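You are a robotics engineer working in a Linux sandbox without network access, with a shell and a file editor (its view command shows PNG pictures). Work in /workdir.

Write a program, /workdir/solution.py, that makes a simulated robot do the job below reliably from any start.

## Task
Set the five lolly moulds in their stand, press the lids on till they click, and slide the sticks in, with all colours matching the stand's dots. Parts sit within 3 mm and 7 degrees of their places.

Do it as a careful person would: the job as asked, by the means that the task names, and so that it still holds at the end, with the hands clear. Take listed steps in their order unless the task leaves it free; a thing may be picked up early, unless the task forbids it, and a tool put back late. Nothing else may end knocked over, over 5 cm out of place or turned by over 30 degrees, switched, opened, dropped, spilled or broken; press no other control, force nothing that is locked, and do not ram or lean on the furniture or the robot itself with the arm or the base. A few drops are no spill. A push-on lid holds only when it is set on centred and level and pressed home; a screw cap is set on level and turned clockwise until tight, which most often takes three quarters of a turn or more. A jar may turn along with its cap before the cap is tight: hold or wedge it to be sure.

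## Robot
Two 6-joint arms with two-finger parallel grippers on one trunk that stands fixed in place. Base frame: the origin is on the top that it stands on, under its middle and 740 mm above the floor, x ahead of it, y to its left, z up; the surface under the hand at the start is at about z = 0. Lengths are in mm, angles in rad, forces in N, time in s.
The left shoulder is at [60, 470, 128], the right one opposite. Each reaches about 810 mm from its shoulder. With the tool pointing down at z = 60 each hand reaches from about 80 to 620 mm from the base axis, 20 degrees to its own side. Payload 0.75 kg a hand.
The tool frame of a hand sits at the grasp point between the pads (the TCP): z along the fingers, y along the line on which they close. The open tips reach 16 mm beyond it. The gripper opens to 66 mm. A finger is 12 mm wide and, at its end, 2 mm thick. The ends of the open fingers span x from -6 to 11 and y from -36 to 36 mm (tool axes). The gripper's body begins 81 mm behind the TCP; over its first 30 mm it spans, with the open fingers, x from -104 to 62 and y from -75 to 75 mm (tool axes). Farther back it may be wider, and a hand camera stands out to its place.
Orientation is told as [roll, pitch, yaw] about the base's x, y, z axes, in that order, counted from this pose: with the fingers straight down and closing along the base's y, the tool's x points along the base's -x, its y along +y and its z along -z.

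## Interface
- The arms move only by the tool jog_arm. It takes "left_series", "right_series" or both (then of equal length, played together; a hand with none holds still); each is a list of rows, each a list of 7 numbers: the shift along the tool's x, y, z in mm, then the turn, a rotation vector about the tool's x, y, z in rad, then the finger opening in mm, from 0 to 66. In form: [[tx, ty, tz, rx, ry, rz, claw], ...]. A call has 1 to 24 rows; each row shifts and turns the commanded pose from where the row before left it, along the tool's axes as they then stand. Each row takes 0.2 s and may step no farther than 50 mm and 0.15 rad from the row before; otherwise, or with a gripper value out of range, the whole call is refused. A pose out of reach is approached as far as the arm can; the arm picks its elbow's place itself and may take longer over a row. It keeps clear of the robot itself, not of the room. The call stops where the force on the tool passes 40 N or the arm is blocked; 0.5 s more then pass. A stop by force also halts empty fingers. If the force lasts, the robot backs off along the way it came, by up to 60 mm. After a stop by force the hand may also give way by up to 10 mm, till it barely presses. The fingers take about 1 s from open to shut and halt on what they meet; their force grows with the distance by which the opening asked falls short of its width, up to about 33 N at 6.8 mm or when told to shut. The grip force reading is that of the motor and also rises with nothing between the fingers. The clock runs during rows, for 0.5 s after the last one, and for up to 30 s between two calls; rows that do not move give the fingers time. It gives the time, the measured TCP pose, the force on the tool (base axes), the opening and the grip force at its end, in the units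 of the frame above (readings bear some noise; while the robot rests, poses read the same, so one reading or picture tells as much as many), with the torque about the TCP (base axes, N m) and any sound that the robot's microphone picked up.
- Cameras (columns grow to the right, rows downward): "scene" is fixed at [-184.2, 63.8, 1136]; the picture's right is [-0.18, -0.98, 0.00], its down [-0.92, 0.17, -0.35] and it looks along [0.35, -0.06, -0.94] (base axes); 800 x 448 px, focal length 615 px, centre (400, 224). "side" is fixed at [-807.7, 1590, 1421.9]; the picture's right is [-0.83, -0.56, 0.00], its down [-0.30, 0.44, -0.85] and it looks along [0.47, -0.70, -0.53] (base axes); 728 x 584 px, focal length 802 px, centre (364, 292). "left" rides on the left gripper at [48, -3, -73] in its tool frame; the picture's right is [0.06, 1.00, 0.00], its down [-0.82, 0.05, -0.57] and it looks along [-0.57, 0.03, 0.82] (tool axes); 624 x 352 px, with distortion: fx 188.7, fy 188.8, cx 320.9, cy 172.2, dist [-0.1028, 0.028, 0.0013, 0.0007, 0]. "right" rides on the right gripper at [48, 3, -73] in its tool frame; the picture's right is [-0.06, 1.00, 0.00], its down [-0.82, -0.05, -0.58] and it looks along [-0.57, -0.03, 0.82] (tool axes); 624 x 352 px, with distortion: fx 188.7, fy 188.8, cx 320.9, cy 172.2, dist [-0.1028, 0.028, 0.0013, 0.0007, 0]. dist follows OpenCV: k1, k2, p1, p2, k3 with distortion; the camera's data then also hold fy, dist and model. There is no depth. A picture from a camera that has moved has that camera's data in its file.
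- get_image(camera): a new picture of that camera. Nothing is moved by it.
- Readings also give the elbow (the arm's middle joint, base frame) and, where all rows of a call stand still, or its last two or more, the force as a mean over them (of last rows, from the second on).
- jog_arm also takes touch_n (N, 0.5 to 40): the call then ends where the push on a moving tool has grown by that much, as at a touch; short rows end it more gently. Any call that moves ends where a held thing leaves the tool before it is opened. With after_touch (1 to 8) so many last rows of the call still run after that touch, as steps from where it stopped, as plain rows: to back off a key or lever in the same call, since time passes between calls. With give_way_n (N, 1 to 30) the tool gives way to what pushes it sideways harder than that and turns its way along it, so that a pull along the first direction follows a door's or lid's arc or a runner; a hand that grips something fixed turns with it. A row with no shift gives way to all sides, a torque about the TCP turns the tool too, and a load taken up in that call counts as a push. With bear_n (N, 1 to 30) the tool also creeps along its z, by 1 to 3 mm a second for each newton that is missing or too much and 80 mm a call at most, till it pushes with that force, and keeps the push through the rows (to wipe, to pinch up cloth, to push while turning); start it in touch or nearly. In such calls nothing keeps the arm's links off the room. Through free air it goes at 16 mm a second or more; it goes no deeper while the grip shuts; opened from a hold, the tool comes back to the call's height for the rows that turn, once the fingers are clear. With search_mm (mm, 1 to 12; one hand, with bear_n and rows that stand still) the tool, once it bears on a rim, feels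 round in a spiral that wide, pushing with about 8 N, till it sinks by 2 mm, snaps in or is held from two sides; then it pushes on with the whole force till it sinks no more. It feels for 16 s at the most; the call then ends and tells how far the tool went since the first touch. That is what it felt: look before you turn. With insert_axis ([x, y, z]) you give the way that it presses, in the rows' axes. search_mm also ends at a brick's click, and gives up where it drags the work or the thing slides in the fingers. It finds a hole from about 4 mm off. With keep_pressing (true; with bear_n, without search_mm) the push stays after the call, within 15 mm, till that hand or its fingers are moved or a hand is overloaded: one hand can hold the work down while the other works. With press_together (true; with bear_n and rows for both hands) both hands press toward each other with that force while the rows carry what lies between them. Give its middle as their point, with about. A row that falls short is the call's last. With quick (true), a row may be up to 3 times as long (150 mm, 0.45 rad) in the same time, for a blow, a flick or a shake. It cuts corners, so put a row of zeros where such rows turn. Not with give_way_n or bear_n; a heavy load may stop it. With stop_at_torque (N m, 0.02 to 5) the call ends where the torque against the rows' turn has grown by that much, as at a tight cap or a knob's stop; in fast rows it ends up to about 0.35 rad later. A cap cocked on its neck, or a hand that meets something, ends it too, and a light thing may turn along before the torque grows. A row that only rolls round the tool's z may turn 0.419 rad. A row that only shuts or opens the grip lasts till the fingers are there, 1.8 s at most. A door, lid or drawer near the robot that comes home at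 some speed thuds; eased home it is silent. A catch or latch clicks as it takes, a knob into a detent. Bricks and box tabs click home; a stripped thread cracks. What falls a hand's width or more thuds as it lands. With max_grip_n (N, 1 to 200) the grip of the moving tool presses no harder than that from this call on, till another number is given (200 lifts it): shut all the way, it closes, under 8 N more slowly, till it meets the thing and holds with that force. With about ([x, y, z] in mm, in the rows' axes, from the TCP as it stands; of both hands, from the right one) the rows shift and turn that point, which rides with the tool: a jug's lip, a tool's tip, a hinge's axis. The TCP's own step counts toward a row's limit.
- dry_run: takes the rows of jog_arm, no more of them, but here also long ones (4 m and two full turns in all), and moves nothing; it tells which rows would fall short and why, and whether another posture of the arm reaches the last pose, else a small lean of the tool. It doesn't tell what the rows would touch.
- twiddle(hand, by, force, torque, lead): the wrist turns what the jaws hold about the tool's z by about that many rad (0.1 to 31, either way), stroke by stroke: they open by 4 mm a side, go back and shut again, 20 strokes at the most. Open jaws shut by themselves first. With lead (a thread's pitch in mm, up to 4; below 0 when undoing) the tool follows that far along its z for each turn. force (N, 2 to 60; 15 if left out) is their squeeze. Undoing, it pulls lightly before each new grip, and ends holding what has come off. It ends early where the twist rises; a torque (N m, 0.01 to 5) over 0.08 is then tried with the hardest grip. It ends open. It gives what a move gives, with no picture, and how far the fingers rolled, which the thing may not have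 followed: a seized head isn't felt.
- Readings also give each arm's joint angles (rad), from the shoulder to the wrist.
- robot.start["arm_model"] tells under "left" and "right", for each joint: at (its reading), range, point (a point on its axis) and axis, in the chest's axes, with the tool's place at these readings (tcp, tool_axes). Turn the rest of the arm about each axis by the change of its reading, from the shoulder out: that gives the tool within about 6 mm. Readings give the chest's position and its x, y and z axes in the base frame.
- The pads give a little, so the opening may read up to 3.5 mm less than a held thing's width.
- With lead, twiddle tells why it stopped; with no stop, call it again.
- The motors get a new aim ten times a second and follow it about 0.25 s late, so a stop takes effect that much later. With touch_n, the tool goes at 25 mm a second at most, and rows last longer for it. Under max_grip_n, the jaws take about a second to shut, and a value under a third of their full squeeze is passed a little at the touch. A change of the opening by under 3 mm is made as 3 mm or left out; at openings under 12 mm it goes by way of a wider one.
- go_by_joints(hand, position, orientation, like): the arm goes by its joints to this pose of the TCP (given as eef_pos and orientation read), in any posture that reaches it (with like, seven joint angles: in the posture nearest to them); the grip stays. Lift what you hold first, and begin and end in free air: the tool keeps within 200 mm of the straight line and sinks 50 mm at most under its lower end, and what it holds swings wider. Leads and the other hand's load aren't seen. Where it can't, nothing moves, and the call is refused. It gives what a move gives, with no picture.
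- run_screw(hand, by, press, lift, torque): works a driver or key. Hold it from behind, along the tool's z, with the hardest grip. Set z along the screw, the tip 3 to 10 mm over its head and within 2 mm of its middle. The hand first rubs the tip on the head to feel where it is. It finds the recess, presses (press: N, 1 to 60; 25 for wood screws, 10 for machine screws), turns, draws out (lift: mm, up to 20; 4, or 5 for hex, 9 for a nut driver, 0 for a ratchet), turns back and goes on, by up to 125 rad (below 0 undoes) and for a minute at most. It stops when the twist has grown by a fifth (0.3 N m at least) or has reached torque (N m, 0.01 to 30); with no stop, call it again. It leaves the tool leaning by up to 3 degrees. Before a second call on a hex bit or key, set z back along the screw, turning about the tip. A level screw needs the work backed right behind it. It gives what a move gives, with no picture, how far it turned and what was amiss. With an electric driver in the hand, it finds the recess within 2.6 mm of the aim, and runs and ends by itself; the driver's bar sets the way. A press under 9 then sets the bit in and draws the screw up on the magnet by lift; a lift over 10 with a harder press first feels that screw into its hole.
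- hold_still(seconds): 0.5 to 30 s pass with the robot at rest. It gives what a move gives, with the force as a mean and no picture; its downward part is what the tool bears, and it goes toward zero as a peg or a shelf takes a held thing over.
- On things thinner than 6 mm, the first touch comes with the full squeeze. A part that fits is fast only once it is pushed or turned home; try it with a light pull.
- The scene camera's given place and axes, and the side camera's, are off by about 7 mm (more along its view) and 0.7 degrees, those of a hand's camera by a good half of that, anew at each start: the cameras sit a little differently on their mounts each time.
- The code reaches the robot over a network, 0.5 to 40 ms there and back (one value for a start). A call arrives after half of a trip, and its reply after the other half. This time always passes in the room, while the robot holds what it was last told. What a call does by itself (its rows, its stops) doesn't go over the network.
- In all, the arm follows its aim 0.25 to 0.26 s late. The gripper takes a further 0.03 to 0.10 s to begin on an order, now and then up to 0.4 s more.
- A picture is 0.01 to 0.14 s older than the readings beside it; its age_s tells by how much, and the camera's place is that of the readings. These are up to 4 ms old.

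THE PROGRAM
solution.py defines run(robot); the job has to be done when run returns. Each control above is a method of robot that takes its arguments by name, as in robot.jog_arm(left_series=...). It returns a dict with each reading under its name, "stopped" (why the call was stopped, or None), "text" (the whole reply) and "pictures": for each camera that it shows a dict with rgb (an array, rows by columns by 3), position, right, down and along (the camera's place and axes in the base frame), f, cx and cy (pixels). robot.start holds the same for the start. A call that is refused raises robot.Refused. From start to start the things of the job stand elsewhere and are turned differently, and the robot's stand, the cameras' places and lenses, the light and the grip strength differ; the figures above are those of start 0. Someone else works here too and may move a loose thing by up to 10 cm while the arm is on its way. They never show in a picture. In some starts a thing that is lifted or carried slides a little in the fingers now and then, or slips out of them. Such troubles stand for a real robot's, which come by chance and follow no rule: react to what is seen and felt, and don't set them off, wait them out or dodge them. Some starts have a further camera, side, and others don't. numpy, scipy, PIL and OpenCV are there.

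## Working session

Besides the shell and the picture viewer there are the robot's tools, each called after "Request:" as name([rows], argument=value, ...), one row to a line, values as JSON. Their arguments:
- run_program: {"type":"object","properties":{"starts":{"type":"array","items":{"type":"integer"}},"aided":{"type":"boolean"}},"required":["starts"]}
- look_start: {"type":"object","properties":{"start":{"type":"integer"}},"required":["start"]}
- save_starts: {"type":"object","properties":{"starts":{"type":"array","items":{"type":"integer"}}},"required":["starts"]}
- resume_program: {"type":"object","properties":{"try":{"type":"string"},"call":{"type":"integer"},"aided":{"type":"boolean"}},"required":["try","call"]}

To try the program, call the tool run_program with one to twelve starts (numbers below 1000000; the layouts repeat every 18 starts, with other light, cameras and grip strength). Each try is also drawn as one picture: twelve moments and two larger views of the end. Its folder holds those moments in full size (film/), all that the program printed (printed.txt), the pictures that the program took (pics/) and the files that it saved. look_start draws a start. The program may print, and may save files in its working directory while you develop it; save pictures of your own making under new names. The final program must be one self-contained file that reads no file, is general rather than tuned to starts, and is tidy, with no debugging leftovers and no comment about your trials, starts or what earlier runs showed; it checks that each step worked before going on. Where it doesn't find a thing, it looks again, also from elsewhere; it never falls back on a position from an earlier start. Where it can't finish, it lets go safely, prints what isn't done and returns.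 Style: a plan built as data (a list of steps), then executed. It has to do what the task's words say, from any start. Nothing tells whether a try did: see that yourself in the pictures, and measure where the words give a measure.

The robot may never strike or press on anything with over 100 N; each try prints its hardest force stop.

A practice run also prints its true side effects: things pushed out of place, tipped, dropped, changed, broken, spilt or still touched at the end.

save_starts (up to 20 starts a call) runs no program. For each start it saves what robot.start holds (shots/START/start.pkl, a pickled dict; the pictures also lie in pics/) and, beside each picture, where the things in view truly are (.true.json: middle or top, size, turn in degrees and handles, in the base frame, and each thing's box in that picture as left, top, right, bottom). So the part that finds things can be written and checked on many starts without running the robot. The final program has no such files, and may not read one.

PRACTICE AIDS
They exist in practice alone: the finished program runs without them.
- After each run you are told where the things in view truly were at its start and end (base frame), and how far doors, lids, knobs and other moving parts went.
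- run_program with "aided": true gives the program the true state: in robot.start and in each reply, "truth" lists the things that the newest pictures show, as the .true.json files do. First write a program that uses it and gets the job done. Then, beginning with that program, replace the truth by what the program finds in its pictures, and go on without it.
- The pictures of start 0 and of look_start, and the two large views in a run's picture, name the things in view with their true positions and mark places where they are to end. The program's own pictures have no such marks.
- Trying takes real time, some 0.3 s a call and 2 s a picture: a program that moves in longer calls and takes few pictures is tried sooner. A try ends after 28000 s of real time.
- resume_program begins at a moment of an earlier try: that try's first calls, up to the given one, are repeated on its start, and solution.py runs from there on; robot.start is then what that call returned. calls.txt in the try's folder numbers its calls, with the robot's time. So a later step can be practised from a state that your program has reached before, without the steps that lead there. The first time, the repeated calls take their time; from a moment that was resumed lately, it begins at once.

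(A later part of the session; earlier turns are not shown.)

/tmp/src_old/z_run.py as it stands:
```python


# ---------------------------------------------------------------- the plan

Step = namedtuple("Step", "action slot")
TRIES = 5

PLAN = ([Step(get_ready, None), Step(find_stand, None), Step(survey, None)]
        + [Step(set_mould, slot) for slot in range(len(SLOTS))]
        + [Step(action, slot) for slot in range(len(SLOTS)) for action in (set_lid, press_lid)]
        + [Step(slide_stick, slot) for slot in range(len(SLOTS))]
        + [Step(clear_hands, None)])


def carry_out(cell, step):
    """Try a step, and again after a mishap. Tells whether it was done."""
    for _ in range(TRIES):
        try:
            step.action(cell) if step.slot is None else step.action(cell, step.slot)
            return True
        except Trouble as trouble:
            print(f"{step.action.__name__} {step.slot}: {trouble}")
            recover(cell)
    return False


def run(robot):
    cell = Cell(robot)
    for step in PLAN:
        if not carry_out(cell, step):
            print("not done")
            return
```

```bash
cd /workdir && cat src/d_vision.py src/e_stand.py src/f_finding.py
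```

```text
# ---------------------------------------------------------------- pictures

HUES = {"red": 0.0, "orange": 25.0, "yellow": 47.0, "green": 122.0, "blue": 220.0}
HUE_LIMITS = (-40.0, 11.0, 36.0, 75.0, 170.0, 260.0)
FINGER_OUTLINE = np.array([(-1, 0, 16), (9.5, 0, 16), (17.6, 18, -25), (23, 30, -33), (25, 140, -33), (-70, 140, -60),
                           (-70, 4, -60), (-21, 4.5, -48), (-14, 3, -25), (-1, 0, 16)])   # as the camera sees it, y from the pad


def white_balance(pictures):
    """Gains that make the commonest near-grey tone of these pictures grey."""
    pixels = np.concatenate([p[:130:4, ::4].reshape(-1, 3) for p in pictures]).astype(float)
    pixels = np.log(pixels[(pixels.min(1) > 45) & (pixels.max(1) < 250)])
    tints, cast = pixels - pixels.mean(1, keepdims=True), np.zeros(3)
    for reach in (0.25, 0.15, 0.08, 0.05):
        near = norm(tints - cast) < reach
        cast = np.median(tints[near], axis=0) if near.any() else cast
    return np.exp(-cast)


class View:
    """A hand camera's picture, with where the camera truly was."""

    def __init__(self, picture, arm):
        self.raw, self.read, self.side, self.width = picture["rgb"], arm.read, arm.side, arm.width
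        self.focal = np.array([picture["f"], picture.get("fy", picture["f"])])
        self.centre = np.array([picture["cx"], picture["cy"]]) - 0.5
        self.lens = np.array(picture.get("dist", np.zeros(5)), float)
        self.size = np.array(self.raw.shape[1::-1])
        self.body = [Thing(PEDESTAL, pose(shoulder(arm.side) * [1, 1, 0])),
                     Thing(LINK, pose(shoulder(arm.side), rz(MIRROR[arm.side] * arm.read[0]) @ ry(arm.read[1])) @ shift(x=15))]
        self.grey = cv2.GaussianBlur(self.raw.min(2).astype(np.float32), (0, 0), 0.6)
        self.update(arm)

    def update(self, arm):
        """Take over the arm's newest calibration."""
        self.tool = forward(self.side, self.read + arm.offsets)
        self.camera = self.tool @ arm.mount
        self.eye = self.camera[:3, 3]
        self.rgb = cv2.GaussianBlur(self.raw.astype(np.float32) * arm.white.astype(np.float32), (0, 0), 0.6)
        self.hue, _, self.value = cv2.split(cv2.cvtColor(self.rgb, cv2.COLOR_RGB2HSV))
        self.strength = (self.value - self.rgb.min(2)) / (self.value + 15)
        self.tints, self.clear = {}, np.ones(self.raw.shape[:2], np.uint8)
        outline = np.linspace(FINGER_OUTLINE[:-1], FINGER_OUTLINE[1:], 8, axis=1).reshape(-1, 3) + [0, self.width / 2, 0]
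        for s in (1, -1):
            pixels = self.lens_map(apply(inv(arm.mount), outline * [1, s, 1]))
            cv2.fillPoly(self.clear, [np.round(pixels).astype(np.int32)], 0)
        self.clear[-22:] = 0
        self.clear = cv2.erode(self.clear, np.ones((5, 5), np.uint8), borderValue=0)

    def lens_map(self, points):
        xy = points[..., :2] / np.maximum(points[..., 2:], 1e-3)
        xy = xy * np.minimum(1, 2.8 / np.maximum(norm(xy), 1e-9))[..., None]
        x, y = xy[..., 0], xy[..., 1]
        k1, k2, p1, p2, k3 = self.lens
        r2 = x * x + y * y
        gain = 1 + r2 * (k1 + r2 * (k2 + r2 * k3))
        bent = np.stack([x * gain + 2 * p1 * x * y + p2 * (r2 + 2 * x * x), y * gain + p1 * (r2 + 2 * y * y) + 2 * p2 * x * y], -1)
        return bent * self.focal + self.centre

    def project(self, points):
        return self.lens_map(apply(inv(self.camera), points))

    def rays(self, pixels):
        K = np.array([[self.focal[0], 0, self.centre[0]], [0, self.focal[1], self.centre[1]], [0, 0, 1]])
        xy = cv2.undistortPointsIter(np.asarray(pixels, float).reshape(-1, 1, 2), K, self.lens, None, None, (3, 40, 1e-7))
        return unit(np.c_[xy[:, 0], np.ones(len(xy))]) @ self.camera[:3, :3].T

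    def at_height(self, pixels, z):
        rays = self.rays(pixels)
        return self.eye + rays * ((z - self.eye[2]) / np.minimum(rays[:, 2], -0.05))[:, None]

    def sample(self, image, pixels, how=cv2.INTER_LINEAR):
        flat = np.asarray(pixels, np.float32).reshape(-1, 2)
        padded = np.resize(flat, (-(-len(flat) // 1024) or 1, 1024, 2))
        values = cv2.remap(image, padded, None, how)
        return values.reshape(-1, *image.shape[2:])[:len(flat)].reshape(np.shape(pixels)[:-1] + image.shape[2:])

    def shows(self, pixels):
        return self.sample(self.clear, pixels, cv2.INTER_NEAREST) > 0

    def tint(self, colour):
        """How much each pixel is of this colour, from 0 to 1. With no colour: how light and grey it is."""
        if colour not in self.tints:
            if colour is None:
                share = 3.5 * np.log(self.rgb.min(2) + 25) - 0.6 * np.log(261 - self.grey)
            else:
                index, hue = list(HUES).index(colour), (self.hue + 60) % 360 - 60
                inside = np.minimum(hue - HUE_LIMITS[index], HUE_LIMITS[index + 1] - hue)
                palest = 0.38 if colour == "orange" else 0.12       # wood has the same hue
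                share = np.clip(0.7 + inside / 8, 0, 1) * np.clip((self.strength - palest) / (0.72 - palest), 0, 1)
            self.tints[colour] = share.astype(np.float32)
        return self.tints[colour]

    def hidden(self, points, things):
        """Which points lie behind these things."""
        hidden = np.zeros(len(points), bool)
        for thing in things:
            to_own = inv(thing.pose)
            hidden[~hidden] = thing.kind.shape.hides(apply(to_own, points[~hidden]), apply(to_own, self.eye), margin=1.2)
        return hidden

    def sees(self, points, things):
        """Which points lie in the picture, and behind neither the fingers, the arm nor these things."""
        seen = self.shows(self.project(points))
        seen[seen] = ~self.hidden(points[seen], [*things, *self.body])
        return seen

    def normals(self, edges, T):
        """The edges' outward normals in the picture, and how many pixels of edge each stands for, up to one."""
        points = apply(T, edges.points)
        along, out = (self.project(points + 0.1 * v @ T[:3, :3].T) - self.project(points) for v in (edges.tangents, edges.outward))
        normals = unit(along[:, ::-1] * [1, -1])
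        return normals * np.where(np.sum(normals * out, 1) < 0, -1, 1)[:, None], np.minimum(norm(along) * 20, 1)

    def outline(self, shape, T, behind=()):
        """The shape's edges that show, with their pixels, normals and weights."""
        edges = shape.edges(apply(inv(T), self.eye))
        seen = self.sees(apply(T, edges.points), behind)
        edges = Edges(*(column[seen] for column in edges))
        return edges, self.project(apply(T, edges.points)), *self.normals(edges, T)

    def find_edges(self, pixels, normals, reach, colour_ends, tint):
        """How far along each normal the likeliest few edges lie, and how plain they are."""
        steps = np.arange(-np.ceil(reach) - 2, np.ceil(reach) + 2.1, 0.5)
        lines = pixels[:, None] + steps[None, :, None] * normals[:, None]
        profile = self.sample(self.rgb, lines, cv2.INTER_CUBIC)
        change = profile[:, 2:] - profile[:, :-2]
        grey = change.mean(2, keepdims=True)
        slope = norm(grey + 1.8 * (change - grey))
        contrast = slope / (profile[:, 1:-1].mean(2) + 40)
        before, here, after = slope[:, 2:-4], slope[:, 3:-3], slope[:, 4:-2]
        plain = np.clip((contrast[:, 3:-3] - 0.015) / 0.07, 0, 1) * ((here >= before) & (here > after))
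        plain *= self.shows(lines[:, 4:-4])
        if tint is not None:
            share = self.sample(tint, lines)
            drop = np.clip(2.5 * (share[:, :-8] - share[:, 8:]), 0.15, 1)
            plain *= np.where(colour_ends[:, None], drop, np.clip(2 * (share[:, :-8] + share[:, 8:]), 0.15, 1))
        score = plain * (1 + np.minimum(contrast[:, 3:-3], 0.5)) * np.exp(-0.5 * (steps[4:-4] / reach) ** 2)
        best = (np.arange(len(pixels))[:, None], np.argsort(-score, axis=1)[:, :4])
        curve = np.minimum(before[best] - 2 * here[best] + after[best], -1e-6)
        return steps[4:-4][best[1]] + np.clip(0.25 * (before[best] - after[best]) / curve, -0.3, 0.3), plain[best]


Fit = namedtuple("Fit", "pose match count")


def best_step(slopes, gaps, plains, weights, done, draws):
    """The step, in units of the leeway, that lays the outline on most of the edges found, and the share that it meets.

    It starts from no step and from `draws` random handfuls of edges, and narrows these down while it refines them.
    """
    def solve(trust):
        normal = (slopes.T * trust.sum(2)[:, None]) @ slopes + np.eye(6)
        return np.linalg.solve(normal, ((trust * gaps).sum(2) @ slopes - done)[..., None])[..., 0]

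    odds = weights[:, None] * plains
    drawn = np.random.default_rng(0).random((draws, *odds.shape)) < 5 * odds / (odds.sum() + 1e-9)
    steps = np.r_[np.zeros((1, 6)), solve(drawn)]
    for scale, keep in ((3.0, 40), (2.0, 16), (1.5, 8), (1.2, 4), (1.0, 1), (1.0, 1)):
        trust = odds / (1 + ((gaps - (steps @ slopes.T)[..., None]) / scale) ** 2) ** 2
        merits = trust.max(2).sum(1) / weights.sum() - 0.006 * norm(steps + done) ** 2
        trust = trust[np.argsort(-merits)[:keep]]
        steps = solve(trust * (trust == trust.max(2, keepdims=True)))
    met = np.minimum(2 * plains, 1) * (np.abs(gaps - (slopes @ steps[0])[:, None]) < 1.0)
    return steps[0], weights @ met.max(1) / weights.sum()


def fit(shape, guess, views, leeway, reach, colour=None, behind=(), frame=None):
    """Fit a shape's edges to pictures, seeking them at first within `reach` mm of the guess.

    `leeway` is how far the pose may be from `guess`, along and about the axes of `frame` (its own if not given).
    The result tells the share of the edges that were found, and their number. White on white counts half.
    """
    frame = guess if frame is None else frame
    leeway = np.maximum(leeway, 1e-5)
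    placed = lambda change: frame @ from_vector(change * leeway) @ inv(frame) @ guess
    change, alike = np.zeros(6), [thing for thing in behind if colour and thing.colour == colour]
    for within, draws in ((reach, 400), (0.7 * reach, 300), (2, 0), (1, 0)):
        T, found, washed_out = placed(change), [], 0.0
        for view in views:
            edges, pixels, normals, weights = view.outline(shape, T, behind)
            if len(pixels):
                span = np.clip(within * view.focal[0] / norm(apply(T, edges.points.mean(0)) - view.eye), 1.6, 24)
                moved = [view.project(apply(placed(change + step), edges.points)) for step in np.eye(6) * 0.01]
                slopes = np.stack([np.sum((there - pixels) * normals, 1) for there in moved], 1) * 100
                colour_ends = edges.outer & ~view.hidden(2 * apply(T, edges.points) - view.eye, alike)
                found.append((slopes, *view.find_edges(pixels, normals, span, colour_ends, colour and view.tint(colour)), weights))
                blank = np.min([view.sample(view.grey, pixels + side * normals) for side in (-2, 0, 2)], axis=0) > 246
                washed_out += weights @ (blank & (found[-1][2].max(1) < 0.2)) if colour is None else 0
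        if not found:
            return Fit(T, 0.0, 0)
        slopes, gaps, plains, weights = map(np.concatenate, zip(*found))
        step, match = best_step(slopes, gaps, plains, weights, change, draws)
        change = change + step
    return Fit(from_vector(to_vector(placed(change))), match + 0.5 * washed_out / weights.sum(), weights.sum())


def leeway(across, up=0.0, turn=0.0, lean=0.0):
    return np.array([across, across, up, lean, lean, turn])


# ---------------------------------------------------------------- the stand, and calibrating by its dots

STAND_TOP = 84.0
SLOTS = np.array([100.0, 50.0, 0.0, -50.0, -100.0])
DOT_RADIUS = 5.8
DOTS = np.array([(x, y, STAND_TOP) for y in SLOTS for x in (-34.5, 34.5)])
DOT_MARKS = [Mark((DOT_RADIUS, DOT_RADIUS, DOT_RADIUS, STAND_TOP), dot[:2], 1.2) for dot in DOTS]
SLOT_MARKS = [Mark((21.75, 12.75, 4.6, STAND_TOP), (0, y), 2.5) for y in SLOTS]
STAND_FACE = Shape([], DOT_MARKS + SLOT_MARKS)

STAND = Kind("stand", Shape([Loft((44, 135, 1, 0), (44, 135, 1, STAND_TOP), 8)]),
             [box((-44, 44), (-135, 135), (0, STAND_TOP)), box((-50, 50), (-135, 135), (0, 3))])

Spot = namedtuple("Spot", "pixel hue place")


def find_spots(view):
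    """Round patches of colour that would be about a dot's size at the height of the stand's top."""
    spots = []
    for level in (0.2, 0.33, 0.45):
        count, labels, boxes, _ = cv2.connectedComponentsWithStats(((view.strength > level) & (view.value > 45)).astype(np.uint8))
        for k in range(1, count):
            x, y, w, h, area = boxes[k]
            if not 10 < area < 1500 or min(x, y) < 4 or x + w + 4 > view.size[0] or y + h + 4 > view.size[1]:
                continue
            window = np.s_[y - 4:y + h + 4, x - 4:x + w + 4]
            core = (labels[window] == k).astype(np.uint8)
            near, around = (cv2.dilate(core, np.ones((n, n), np.uint8)) > 0 for n in (5, 7))
            if not view.clear[window][near].all():
                continue
            tone = view.rgb[window] - view.rgb[window].mean(2, keepdims=True)
            inner = (core > 0) & (view.strength[window] >= np.median(view.strength[window][core > 0]))
            ground = np.median(tone[around & ~near], axis=0)
            own = np.median(tone[inner], axis=0) - ground
            share = np.clip((tone[near] - ground) @ own / (own @ own + 1e-6), 0, 1)
            pixels = np.argwhere(near)[:, ::-1] + [x - 4, y - 4]
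            if share.sum() < 8:
                continue
            middle = share @ pixels / share.sum()
            places = view.at_height(np.r_[[middle], pixels[share > 0.5]], STAND_TOP)
            radii = 2 * np.sqrt(np.abs(np.linalg.eigvalsh(np.cov(places[1:, :2].T)))) if len(places) > 4 else np.zeros(2)
            if 0.7 * DOT_RADIUS < radii[0] and radii[1] < min(1.45 * DOT_RADIUS, 1.45 * radii[0]) \
                    and all(norm(middle - spot.pixel) > 4 for spot in spots):
                hue = np.median((view.hue[window][inner] + 60) % 360 - 60)
                spots.append(Spot(middle, hue, places[0]))
    return spots


def match_dots(spots, hues=None):
    """The stand's pose and which spot is which dot, from a pair of like spots and those that line up with it.

    Without the slots' hues, every slot has to show a dot.
    """
    places, seen = np.array([spot.place for spot in spots]), np.array([spot.hue for spot in spots])
    best = (0, None, {})
    for a in range(len(spots)):
        for b in range(len(spots)):
            span = places[b] - places[a]
            if span[0] <= 0 or not 55 < norm(span) < 85 or abs(seen[a] - seen[b]) > 14:
                continue
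            for slot in range(len(SLOTS)):
                R, size = rz(heading(span)), norm(span) / (DOTS[1, 0] - DOTS[0, 0])
                expected = places[a] + size * (DOTS - DOTS[2 * slot]) @ R.T
                gaps = norm(expected[:, None] - places[None]) / (5 + 0.13 * norm(expected - places[a]))[:, None]
                if hues is not None:
                    gaps += np.abs(np.repeat(hues, 2)[:, None] - seen[None]) > np.where(seen < 80, 12, 35)
                pairs = {dot: spots[k] for dot, k in enumerate(gaps.argmin(1)) if gaps[dot, k] < 1}
                score = len(pairs) - gaps.min(1)[list(pairs)].sum() / 4
                if score > best[0] and (hues is not None or len({dot // 2 for dot in pairs}) == len(SLOTS)):
                    middle = np.mean([spot.place - R @ DOTS[dot] for dot, spot in pairs.items()], axis=0)
                    best = (score, pose(middle * [1, 1, 0], R), pairs)
    return best[1:] if len(best[2]) >= (7 if hues is None else 4) else (None, {})


def calibrate(arms, sightings, stand):
    """Find the arms' joint offsets, their cameras' mounts and the stand's pose from views of the dots.

    Gives the stand's pose and the median miss in pixels.
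    """
    per_arm = np.r_[np.full(6, 0.05), np.full(3, 4.0), np.full(3, 0.006)]
    scale = np.r_[200.0, 200.0, 0.5, np.tile(per_arm, len(arms))]

    def unpack(values):
        values = values * scale
        own = {arm.side: (v[:6], from_vector(v[6:]) @ arm.given_mount) for arm, v in zip(arms, values[3:].reshape(-1, 12))}
        return stand @ pose((*values[:2], 0), rz(values[2])), own

    def misses(values):
        place, own = unpack(values)
        found = []
        for view, pairs in sightings:
            offsets, mount = own[view.side]
            dots = apply(inv(forward(view.side, view.read + offsets) @ mount) @ place, DOTS[list(pairs)])
            found.append(view.lens_map(dots) - [spot.pixel for spot in pairs.values()])
        return np.r_[np.concatenate(found).ravel(), 0.2 * values]

    values = np.r_[np.zeros(3), np.concatenate([np.r_[arm.offsets, np.zeros(6)] for arm in arms])] / scale
    for loss, tolerance in (("soft_l1", 2.0), ("cauchy", 0.5)):
        values = least_squares(misses, values, loss=loss, f_scale=tolerance, max_nfev=40).x
    place, own = unpack(values)
    for arm in arms:
        arm.offsets, arm.mount = own[arm.side]
    return place, np.median(np.abs(misses(values)[:-len(values)]))


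# ---------------------------------------------------------------- finding things

# A way for a part to rest: its pose when its middle is over the origin, the turn after which it looks the same
# again, and the height and half sizes of the patch that it makes when seen from above.
Rest = namedtuple("Rest", "kind pose period height half")
QUARTER_TURN = turned(rz(np.pi / 2))
MOULD_LYING = Rest(MOULD, pose((0, 0, 12), rx(0.07 - np.pi / 2)) @ shift(z=MOULD_LENGTH / 2), 2 * np.pi, 21.0, (20, 42.5))
LID_UPRIGHT = Rest(LID, np.eye(4), np.pi, 12.0, (27, 18))
LID_UPSIDE_DOWN = LID_UPRIGHT._replace(pose=LID_FLIP)       # from afar it passes for an upright one
STICK_STANDING = Rest(STICK, shift(z=STICK_TOP), np.pi, 97.0, (12, 7))
RESTS = [MOULD_LYING, LID_UPRIGHT, STICK_STANDING,
         Rest(MOULD, pose((0, 0, 20.6), rx(0.085 - np.pi / 2)) @ shift(z=MOULD_LENGTH / 2) @ QUARTER_TURN, 2 * np.pi, 34.0, (13, 42.5)),
         Rest(MOULD, shift(z=MOULD_LENGTH), np.pi, 80.0, (23, 14)),
         Rest(LID, pose((0, 0, 17), rx(-np.pi / 2)) @ shift(z=-LID_HEIGHT / 2), 2 * np.pi, 26.0, (27, 11)),
         Rest(STICK, pose((0, 0, 5), rx(-np.pi / 2)) @ shift(z=HANDLE / 2), 2 * np.pi, 8.0, (10, 22)),
         Rest(STICK, pose((0, 0, 10), rx(-np.pi / 2)) @ shift(z=HANDLE / 2) @ QUARTER_TURN, 2 * np.pi, 16.0, (6, 22))]
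CARD_LEANING = pose((0, 0, 3), ry(-np.pi / 3)) @ shift(x=148.5)
TABLE = np.array([(-60.0, -660.0), (660.0, 300.0)])


def grid(low, high, step):
    xs, ys = (np.arange(a, b + step / 2, step) for a, b in zip(low, high))
    return np.stack(np.meshgrid(xs, ys, [0.0], indexing="ij"), -1)[:, :, 0]


def patches(rest, colour, views, behind, region):
    """Poses at which these views, laid over one another from above, show the part's patch; the plainest first."""
    step = 2.5
    points = grid(*region, step) + [0, 0, rest.height]
    rises, count = np.zeros((2, *points.shape[:2])), np.zeros(points.shape[:2])
    for view in views:
        seen = view.sees(points.reshape(-1, 3), behind).reshape(count.shape)
        weight = seen * unit(view.eye - points)[..., 2].clip(0) ** 4
        rise = 8 * np.array(np.gradient(cv2.GaussianBlur(view.sample(view.tint(colour), view.project(points)), (0, 0), 0.8)))
        rises += weight * rise / np.maximum(np.hypot(*rise), 1)
        count += weight
    rises /= count + 0.08
    inflow = -(np.gradient(rises[0], axis=0) + np.gradient(rises[1], axis=1)).astype(np.float32)
    turns, size = np.arange(0, np.pi, np.pi / 18), step * np.ceil(np.hypot(*rest.half) / step)
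    window = grid((-size, -size), (size, size), step)
    masks = [np.clip(0.5 + (rest.half - np.abs(window @ rz(turn))[..., :2]).min(2) / step, 0, 1) for turn in turns]
    scores = np.array([cv2.filter2D(inflow, -1, mask) for mask in masks]) * step / (4 * sum(rest.half))
    plain, width = scores.max(0), 2 * int(1.5 * min(rest.half) / step) + 1
    peaks = np.argwhere((plain > 0.2) & (plain == cv2.dilate(plain, np.ones((width, width), np.uint8))))
    peaks = sorted(map(tuple, peaks), key=lambda peak: -plain[peak])
    return [pose(points[i, j] * [1, 1, 0], rz(turns[scores[:, i, j].argmax()])) for i, j in peaks]


def best_views(views, place, behind, count=3):
    """The views that show this place from nearest and most from above."""
    about = place + np.array([(0, 0, 0), (18, 0, 0), (-18, 0, 0), (0, 18, 0), (0, -18, 0)])
    merits = [view.sees(about, behind).mean() ** 2 * (view.eye - place)[2] / norm(view.eye - place) ** 2.5 for view in views]
    return [views[k] for k in np.argsort(merits)[::-1][:count] if merits[k] > 0.25 * max(merits)]


def fit_resting(rest, guess, views, colour, behind):
    middle = guess @ inv(rest.pose) @ shift(z=rest.height)
    shape = Shape(STICK.shape.solids[:1]) if rest is STICK_STANDING else rest.kind.shape     # the holder hides the blade
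    return fit(shape, guess, views, leeway(6, 2, 0.15, 0.01), 8, colour, behind, frame=middle)


def possible(kind, fits, things):
    """Those fits in which a part is not inside one of these things, the best attested first."""
    return sorted((result for result in fits if gap(apply(result.pose, box_points(kind.boxes[0])), things) > -8),
                  key=lambda result: -result.match * result.count / (result.count + 40))


def find(rest, colour, views, behind, region=TABLE, most=1):
    """Parts that rest in this way, as fits, the best first. The hands differ a little on places, so each looks alone."""
    fits, found = [], []
    for own in filter(None, ([view for view in views if view.side == side] for side in MIRROR)):
        for place in patches(rest, colour, own, behind, region)[:most + 2]:
            showing = best_views(own, apply(place, (0, 0, rest.height)), behind)
            twins = [place @ rest.pose, place @ HALF_TURN @ rest.pose][:round(rest.period / np.pi)]
            fits += [fit_resting(rest, twin, showing, colour, behind) for twin in twins if showing]
    for result in possible(rest.kind, fits, behind):
        place = result.pose @ inv(rest.pose)
        if result.match > 0.52 and result.count > 30 and all(apart(other.pose @ inv(rest.pose), place)[0] > 2 * min(rest.half) for other in found):
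            found.append(result)
    return found[:most]


def find_card(views, stand):
    """The instruction card, which leans back somewhere beyond the stand and is lighter than what surrounds it."""
    middle = apply(stand.pose, (220, 0, 0))
    views = best_views(views, middle + [40, 0, 70], [stand], 6)
    poses = [pose(middle, rz(turn)) @ CARD_LEANING for turn in np.arange(-0.24, 0.25, 0.03)]
    shifts = grid((-150, -160), (110, 160), 7.0).reshape(-1, 3)
    rim, outward = (column[::2] for column in (CARD.shape.solids[0].top, CARD.shape.solids[0].normals))
    total, count = np.zeros((2, len(poses), len(shifts)))
    for k, T in enumerate(poses):
        for view in views:
            inner, outer = (view.project(apply(T, rim + side * outward) + shifts[:, None]) for side in (-6, 6))
            seen = view.shows(inner) & view.shows(outer)
            total[k] += np.sum(seen * np.clip(2 * (view.sample(view.tint(None), inner) - view.sample(view.tint(None), outer)), -1, 1), 1)
            count[k] += seen.sum(1)
    scores = total / (count + 20)
    turn, move = np.unravel_index(scores.argmax(), scores.shape)
    T = pose(shifts[move]) @ poses[turn]
    result = fit(CARD.shape, T, views, leeway(8, 1, 0.04, 0.005), 12, frame=T @ inv(CARD_LEANING))
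    return Thing(CARD, result.pose) if scores.max() > 0.3 else None


def find_sticks(views, behind):
    """The holder and the sticks in it, from the row that the plainest sticks make."""
    seats = np.array([(0, k * STICK_PITCH, 0) for k in range(-2, 3)])
    tops = [result.pose[:3, 3] * [1, 1, 0] for colour in HUES for result in find(STICK_STANDING, colour, views, behind)]
    best = (0.0, None, None)
    for a, b in combinations(tops, 2):
        steps = round(norm(b - a) / STICK_PITCH)
        for first in range(len(seats) - steps) if steps and abs(norm(b - a) - steps * STICK_PITCH) < 4 else ():
            R = rz(heading(b - a) - np.pi / 2)
            T = pose((a + b - R @ (seats[first] + seats[first + steps])) / 2, R)
            handles = apply(T, seats + [0, 0, STICK_TOP - 8])
            showing = best_views(views, handles[2], behind, 4)
            tints = np.array([sum(view.sample(view.tint(colour), view.project(handles)) * view.sees(handles, behind)
                                  for view in showing) for colour in HUES]) / max(len(showing), 1)
            colours, places = linear_sum_assignment(-tints)
            best = max(best, (tints[colours, places].mean(), T, places), key=lambda entry: entry[0])
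    score, T, places = best
    if score < 0.45:
        return None, []
    misses = [(seat, top) for seat in seats for top in apply(inv(T), tops) if norm(top - seat) < 8]
    slope, offset = np.polyfit([seat[1] for seat, _ in misses], [top[0] for _, top in misses], 1)
    T = T @ pose((offset, np.mean([top[1] - seat[1] for seat, top in misses]), 0), rz(-slope))
    return Thing(HOLDER, T), [Thing(STICK, T @ pose(seats[k]) @ STICK_STANDING.pose, colour) for colour, k in zip(HUES, places)]
```

```bash
cd /workdir && cat src/g_room.py src/h_job.py src/z_run.py
```

```text
# ---------------------------------------------------------------- keeping clear

FINGER_SECTIONS = np.array([(-81, -32, 29, 27), (-38, -30, 24, 24), (-25, -21, 19, 18.5), (16, -5, 10, 2.5)])   # z, x from, x to, thickness
HAND_BOXES = [box((-28, 22), (-75, 75), (-106, -81)), box((22, 64), (-22, 22), (-112, -66)),
              box((-116, -28), (-23, 23), (-140, -86)), box((-34, 34), (-34, 34), (-235, -106))]
FINGER_POINTS = np.concatenate([box_points(box((low, high), (0, thickness), (z, z))) for z in np.r_[-81:-20:12, -16:17:4]
                                for low, high, thickness in [[np.interp(z, FINGER_SECTIONS[:, 0], c) for c in FINGER_SECTIONS.T[1:]]]])
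HAND_POINTS = np.concatenate([box_points(corners, 16) for corners in HAND_BOXES])
HAND_KIND = Kind("hand", None, HAND_BOXES + [box((-32, 29), (-60, 60), (-81, 16))])
FINGER = Kind("finger", Shape([Loft((27, 12, 1, -55), (7.5, 1.3, 1, 0))]), [])     # its origin is the middle of its tip
DRUMS = [(0, 0, 46, 70), (0, 0, 30, 900)] + [(60, y, radius, top) for y in (-470, 470) for radius, top in ((100, 10), (74, 162))]
TRUNK = Thing(Kind("trunk", None, [box((x - a * radius, x + a * radius), (y - b * radius, y + b * radius), (0, top))
                                   for x, y, radius, top in DRUMS for a, b in ((1, 0.42), (0.77, 0.77), (0.42, 1))]), np.eye(4))
HOME = {"right": hand_down(300, -400, 290, 0.3), "left": hand_down(280, 350, 290, -0.5)}
ROOMY = 22.0


def hand_points(opening, load=None):
    """Points on the hand, and on what it holds, in the tool's frame."""
    finger = FINGER_POINTS + [0, opening / 2, 0]
    held = [apply(load.grip, box_points(corners)) for corners in load.thing.kind.boxes] if load else []
    return np.concatenate([finger, finger * [1, -1, 1], HAND_POINTS, *held])


def fingers(arm):
    return [Thing(FINGER, arm.tool @ pose((2, s * (arm.width / 2 + 1.3), 16), rx(s * 0.195))) for s in (1, -1)]


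def gap(points, things, most=100.0):
    """The least distance from these points to these things, up to `most`; below 0 if a point is inside one."""
    least, middle = most, (points.min(0) + points.max(0)) / 2
    reach = norm(points - middle).max()
    for thing in things:
        to_own = inv(thing.pose)
        for corners in thing.kind.boxes:
            centre, half = corners.mean(0), np.diff(corners, axis=0)[0] / 2
            if norm(np.maximum(np.abs(apply(to_own, middle) - centre) - half, 0)) < reach + least:
                over = np.abs(apply(to_own, points) - centre) - half
                least = min(least, (norm(np.maximum(over, 0)) + np.minimum(over.max(1), 0)).min())
    return least


def raised(arm, q, height):
    """The same posture with the tool at least this high, drawn in as far as that needs."""
    T = forward(arm.side, q)
    inward = unit((shoulder(arm.side) - T[:3, 3]) * [1, 1, 0])
    for back in range(0, 260, 20):
        higher = arm.solve(pose(inward * back + [0, 0, max(height - T[2, 3], 0)]) @ T)
        if higher is not None and np.abs(higher - q).max() < 1.5:
            return higher
    return q


def swing(side, start, goal, pace=36.0):
    """Joint angles along the straight line between two postures, easing in and out."""
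    poses = [forward(side, q) for q in np.linspace(start, goal, 7)]
    length = sum(max(distance, 330 * angle) for distance, angle in map(apart, poses, poses[1:]))
    steps = np.minimum(np.arange(int(length / pace) + 2) + 1, 2.0)
    shares = np.cumsum(np.minimum(steps, steps[::-1]))
    return [start + (goal - start) * share for share in shares / shares[-1]]


def route(arm, goal, things):
    """A way to these joint angles that keeps clear of the things: straight if that will do, else over them, else None.

    It may come as near to a thing as its start or its goal is to that same thing.
    """
    points = hand_points(max(arm.width, arm.opening), arm.load)

    def rooms(postures):
        """The least distance from each thing, and from the table."""
        placed = [apply(forward(arm.side, q), points) for q in postures]
        return np.min([[gap(there, [thing], ROOMY) for thing in things] + [min(there[:, 2].min() + 10, ROOMY)] for there in placed], axis=0)

    start, home = arm.joints, arm.solve(HOME[arm.side])
    lowest = min(forward(arm.side, q)[2, 3] for q in (start, goal))
    needed = rooms([start, goal]) - 1.5
    ways = [[]] + [[raised(arm, start, height), raised(arm, goal, height)] for height in (lowest + 70, 220, 300)]
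    ways += [[ways[k][0], home, ways[k][1]] for k in (2, 3)]
    tight = []
    for way in ways:
        stops = [start] + way + [goal]
        path = [q for a, b in zip(stops, stops[1:]) if np.abs(a - b).max() > 1e-6 for q in swing(arm.side, a, b)]
        least = rooms([start] + [q for a, b in zip([start] + path, path) for q in ((a + b) / 2, b)])
        if (least >= needed).all():
            if arm.can_follow(path):
                return path
        elif (least >= np.minimum(needed - 2, 8)).all():
            tight.append(((needed - least).max(), path))
    return next((path for _, path in sorted(tight, key=lambda pair: pair[0]) if arm.can_follow(path)), None)


SIGHT = np.array([-0.12, 0.0, 0.993])     # from the camera to the middle of what the fingers leave in view, tool axes


def leaning(yaw, lean, toward):
    """The tool's axes with the fingers down, turned by yaw, and then leant so that they point toward a heading."""
    return rz(toward) @ ry(-lean) @ rz(yaw - toward) @ DOWN


def gaze(arm, target, distance, axes):
    """The tool's pose with these axes from which the camera has the target in view."""
    return pose(np.asarray(target) - axes @ (distance * SIGHT + arm.mount[:3, 3]), axes)


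def bearing(arm, place):
    return heading(np.asarray(place) - shoulder(arm.side))


# ---------------------------------------------------------------- the job

Load = namedtuple("Load", "thing grip")     # a held thing and its pose in the tool's frame
SURROUNDINGS = Thing(Kind("wall and other work", None, [
    box((660, 900), (-900, 900), (0, 900)), box((380, 660), (-1100, -700), (0, 270)),
    box((250, 600), (330, 800), (0, 150)), box((450, 800), (250, 800), (0, 270))]), np.eye(4))
UNSEEN = Thing(Kind("what is not yet surveyed", None, [box((-100, 900), (-900, 900), (0, 150)),
                                                       box((560, 900), (-900, 900), (0, 270))]), np.eye(4))
# Views of the stand: the tool's turn from the arm's bearing, its lean, the lean's heading from the bearing, the distance.
CALIBRATION_VIEWS = {
    "right": [(-0.9, 0.0, 0, 190), (0.6, 0.0, 0, 270), (1.7, 0.35, 1.6, 230), (0.6, 0.5, 0, 230), (-0.9, 0.4, -1.6, 240),
              (-2.2, 0.2, 3.1, 200), (-0.9, 0.45, 1.2, 250)],
    "left": [(0, 0.7, 0, 300), (0.9, 0.55, 0, 230), (0, 0.6, 0.6, 220), (-1.2, 0.6, 0, 280), (0, 0.6, -0.6, 250),
             (0, 0.9, 0, 240)]}

SURVEY = {"right": [(30, -610), (170, -520), (100, -330), (150, -130), (330, -330), (310, -520), (500, -500), (480, -330), (470, -150)],
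          "left": [(460, 120), (450, -60), (300, 120), (290, -30), (150, 120), (150, -60)]}
MOULD_AREA = np.array([(0.0, -300.0), (640.0, 300.0)])


class Cell:
    """The two arms and what is known of the table."""

    def __init__(self, robot):
        self.robot = robot
        self.arms = self.right, self.left = Arm(robot, "right"), Arm(robot, "left")
        self.fixtures, self.parts = [TRUNK, SURROUNDINGS, UNSEEN], []
        self.stand, self.hues, self.colours = None, None, None      # with the hue and the colour of each slot
        self.holder, self.placed = None, {}                         # placed: (kind's name, slot) -> part
        self.misses = Counter()                                     # (part, what was tried) -> how often that went wrong
        self.chance = np.random.default_rng(0)

    def other(self, arm):
        return self.left if arm is self.right else self.right

    def things(self, *but):
        for arm in self.arms:
            if arm.load:
                arm.load.thing.pose = arm.tool @ arm.load.grip
        return [thing for thing in self.fixtures + self.parts if not thing.lost and thing not in but]

    def screens(self, *but):
        """What may hide something else from view."""
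        return [thing for thing in self.things(*but) if thing.kind.shape]

    def around(self, arm):
        """What this arm must keep clear of."""
        return self.things(arm.load and arm.load.thing) + [Thing(HAND_KIND, self.other(arm).tool)]

    def loose(self, kind, colour=None):
        return [part for part in self.parts if part.kind is kind and part.colour == colour and part not in self.placed.values()]

    def leniency(self, part):
        """By how much less plainly a part need be seen: the oftener it was missed, the more."""
        return min(0.03 * self.misses[part, "sight"], 0.1)

    def miss(self, part, message):
        """Note that a part was not seen where it was sought."""
        part.lost = True
        self.misses[part, "sight"] += 1
        return Trouble(f"the {part} {message}")

    def way_to(self, arm, T):
        goal = arm.solve(T)
        return None if goal is None else route(arm, goal, self.around(arm))

    def travel(self, arm, T):
        way = self.way_to(arm, T)
        if way is None:
            raise Trouble(f"the {arm.side} arm has no clear way there")
        arm.follow(way, rest=1)

    def park(self, arm):
        if apart(arm.tool, HOME[arm.side])[0] > 25:
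            self.travel(arm, HOME[arm.side])

    def view_of(self, arm, target, distance, turn=0.0, lean=0.0, toward=0.0):
        """Look at a place as asked, or else from farther off or more aslant, as reach and room allow."""
        ahead, points = bearing(arm, target), hand_points(arm.width, arm.load)
        choices = product(np.arange(-0.6, 0.9, 0.1), range(-60, 150, 20))
        for slant, back in sorted(choices, key=lambda choice: abs(choice[0]) + abs(choice[1]) / 400):
            T = gaze(arm, target, distance + back, rz(ahead) @ ry(-slant) @ leaning(turn, lean, toward))
            if arm.solve(T, margin=0.12) is not None and gap(apply(T, points), self.around(arm)) > ROOMY:
                if way := self.way_to(arm, T):
                    arm.follow(way, rest=1)
                    return arm.look()
        return None

    def views_over(self, arm, places, distance=330, height=10):
        """Views from above, each from a little elsewhere than any before it."""
        targets = [(*(place + self.chance.uniform(-15, 15, 2)), height) for place in np.reshape(places, (-1, 2))]
        views = [self.view_of(arm, target, distance, turn=-bearing(arm, target)) for target in targets]
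        return [view for view in views if view]


def get_ready(cell):
    for arm in (cell.left, cell.right):
        arm.white = white_balance([arm.robot.start["pictures"][arm.side]["rgb"]])
        arm.go_by_joints(arm.joints)
        cell.park(arm)


def find_stand(cell):
    """Find the stand and its colours, and calibrate both arms on its dots."""
    arms, sightings = cell.arms, []
    for y, x in product((-220, -60, -380), (335, 410, 250)):
        for view in cell.views_over(cell.right, (x, y), 300, STAND_TOP):
            cell.right.white = white_balance([view.raw])
            view.update(cell.right)
            place, pairs = match_dots(find_spots(view))
            sightings += [(view, pairs)] if pairs else []
        if sightings:
            break
    else:
        raise Trouble("the stand was not found")
    cell.hues = np.array([np.mean([spot.hue for dot, spot in pairs.items() if dot // 2 == slot]) for slot in range(len(SLOTS))])
    cell.colours = [list(HUES)[rank] for rank in np.argsort(np.argsort(cell.hues))]
    for count, arm in enumerate(arms, 1):
        for turn, lean, toward, distance in CALIBRATION_VIEWS[arm.side]:
            target = apply(place, (0, 0 if arm is cell.right else 40, STAND_TOP))
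            view = cell.view_of(arm, target, distance, turn, lean, toward)
            if view:
                arm.white = white_balance([v.raw for v, _ in sightings if v.side == arm.side] + [view.raw])
                view.update(arm)
                _, pairs = match_dots(find_spots(view), cell.hues)
                sightings += [(view, pairs)] if pairs else []
        place, miss = calibrate(arms[:count], sightings, place)
        if miss > 0.6 or sum(view.side == arm.side for view, _ in sightings) < 3:
            raise Trouble(f"the {arm.side} arm could not be calibrated")
        cell.park(arm)
    cell.stand = Thing(STAND, place)


def survey(cell):
    """Find the card, the sticks, the lids and the moulds."""
    views = {"right": [], "left": []}
    for _ in range(2):
        for arm in cell.arms:
            views[arm.side] += cell.views_over(arm, SURVEY[arm.side])
            cell.park(arm)
        card = find_card(views["right"] + views["left"], cell.stand)
        behind = [cell.stand, card] if card else [cell.stand]
        cell.holder, sticks = find_sticks(views["right"], behind)
        if card and sticks:
            break
    if not sticks:
        raise Trouble("the sticks were not found")
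    behind.append(cell.holder)
    cell.fixtures, cell.parts = [TRUNK, SURROUNDINGS, *behind], sticks
    wanted = [(LID_UPRIGHT, colour, views["right"], TABLE, 1) for colour in HUES]
    for rest, colour, showing, area, count in wanted + [(MOULD_LYING, None, views["right"] + views["left"], MOULD_AREA, len(SLOTS))]:
        found = find(rest, colour, showing, behind + sticks, area, count)
        cell.parts = cell.parts + [Thing(rest.kind, result.pose, colour) for result in found]
        cell.parts += [Thing(rest.kind, shift(*area.mean(0)), colour, lost=True) for _ in range(count - len(found))]


# ---------------------------------------------------------------- the plan

Step = namedtuple("Step", "title action arguments")
TRIES = 8


def per_slot(*entries):
    return [Step(title.format(slot + 1), action, (slot,)) for slot in range(len(SLOTS)) for title, action in entries]


PLAN = [Step("raise the hands", get_ready, ()),
        Step("find the stand and its colours", find_stand, ()),
        Step("find the parts", survey, ()),
        *per_slot(("set mould {} in the stand", set_mould)),
        *per_slot(("set lid {} on its mould", set_lid), ("press lid {} till it clicks", press_lid)),
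        *per_slot(("slide stick {} in", slide_stick)),
        Step("draw the hands clear", clear_hands, ())]


def attempt(cell, title, action, arguments=()):
    """Tells whether the action went through."""
    try:
        action(cell, *arguments)
        return True
    except (Trouble, cell.robot.Refused) as trouble:
        print(f"{title}: {trouble}")
        return False


def carry_out(cell, step):
    """Try a step, and again after a mishap, now and then with a new grip. Tells whether it was done."""
    for count in range(1, TRIES + 1):
        if attempt(cell, *step):
            return True
        attempt(cell, "draw back", recover)
        if count % 4 == 0 and not attempt(cell, "put the part down", set_aside):
            attempt(cell, "draw back", recover)
    return False


def run(robot):
    cell = Cell(robot)
    for done, step in enumerate(PLAN):
        if not carry_out(cell, step):
            attempt(cell, "draw the hands clear", clear_hands)
            print("Not done:", "; ".join(step.title for step in PLAN[done:]))
            return
    print("All five lolly moulds stand in their places with lids clicked on and sticks in.")
```

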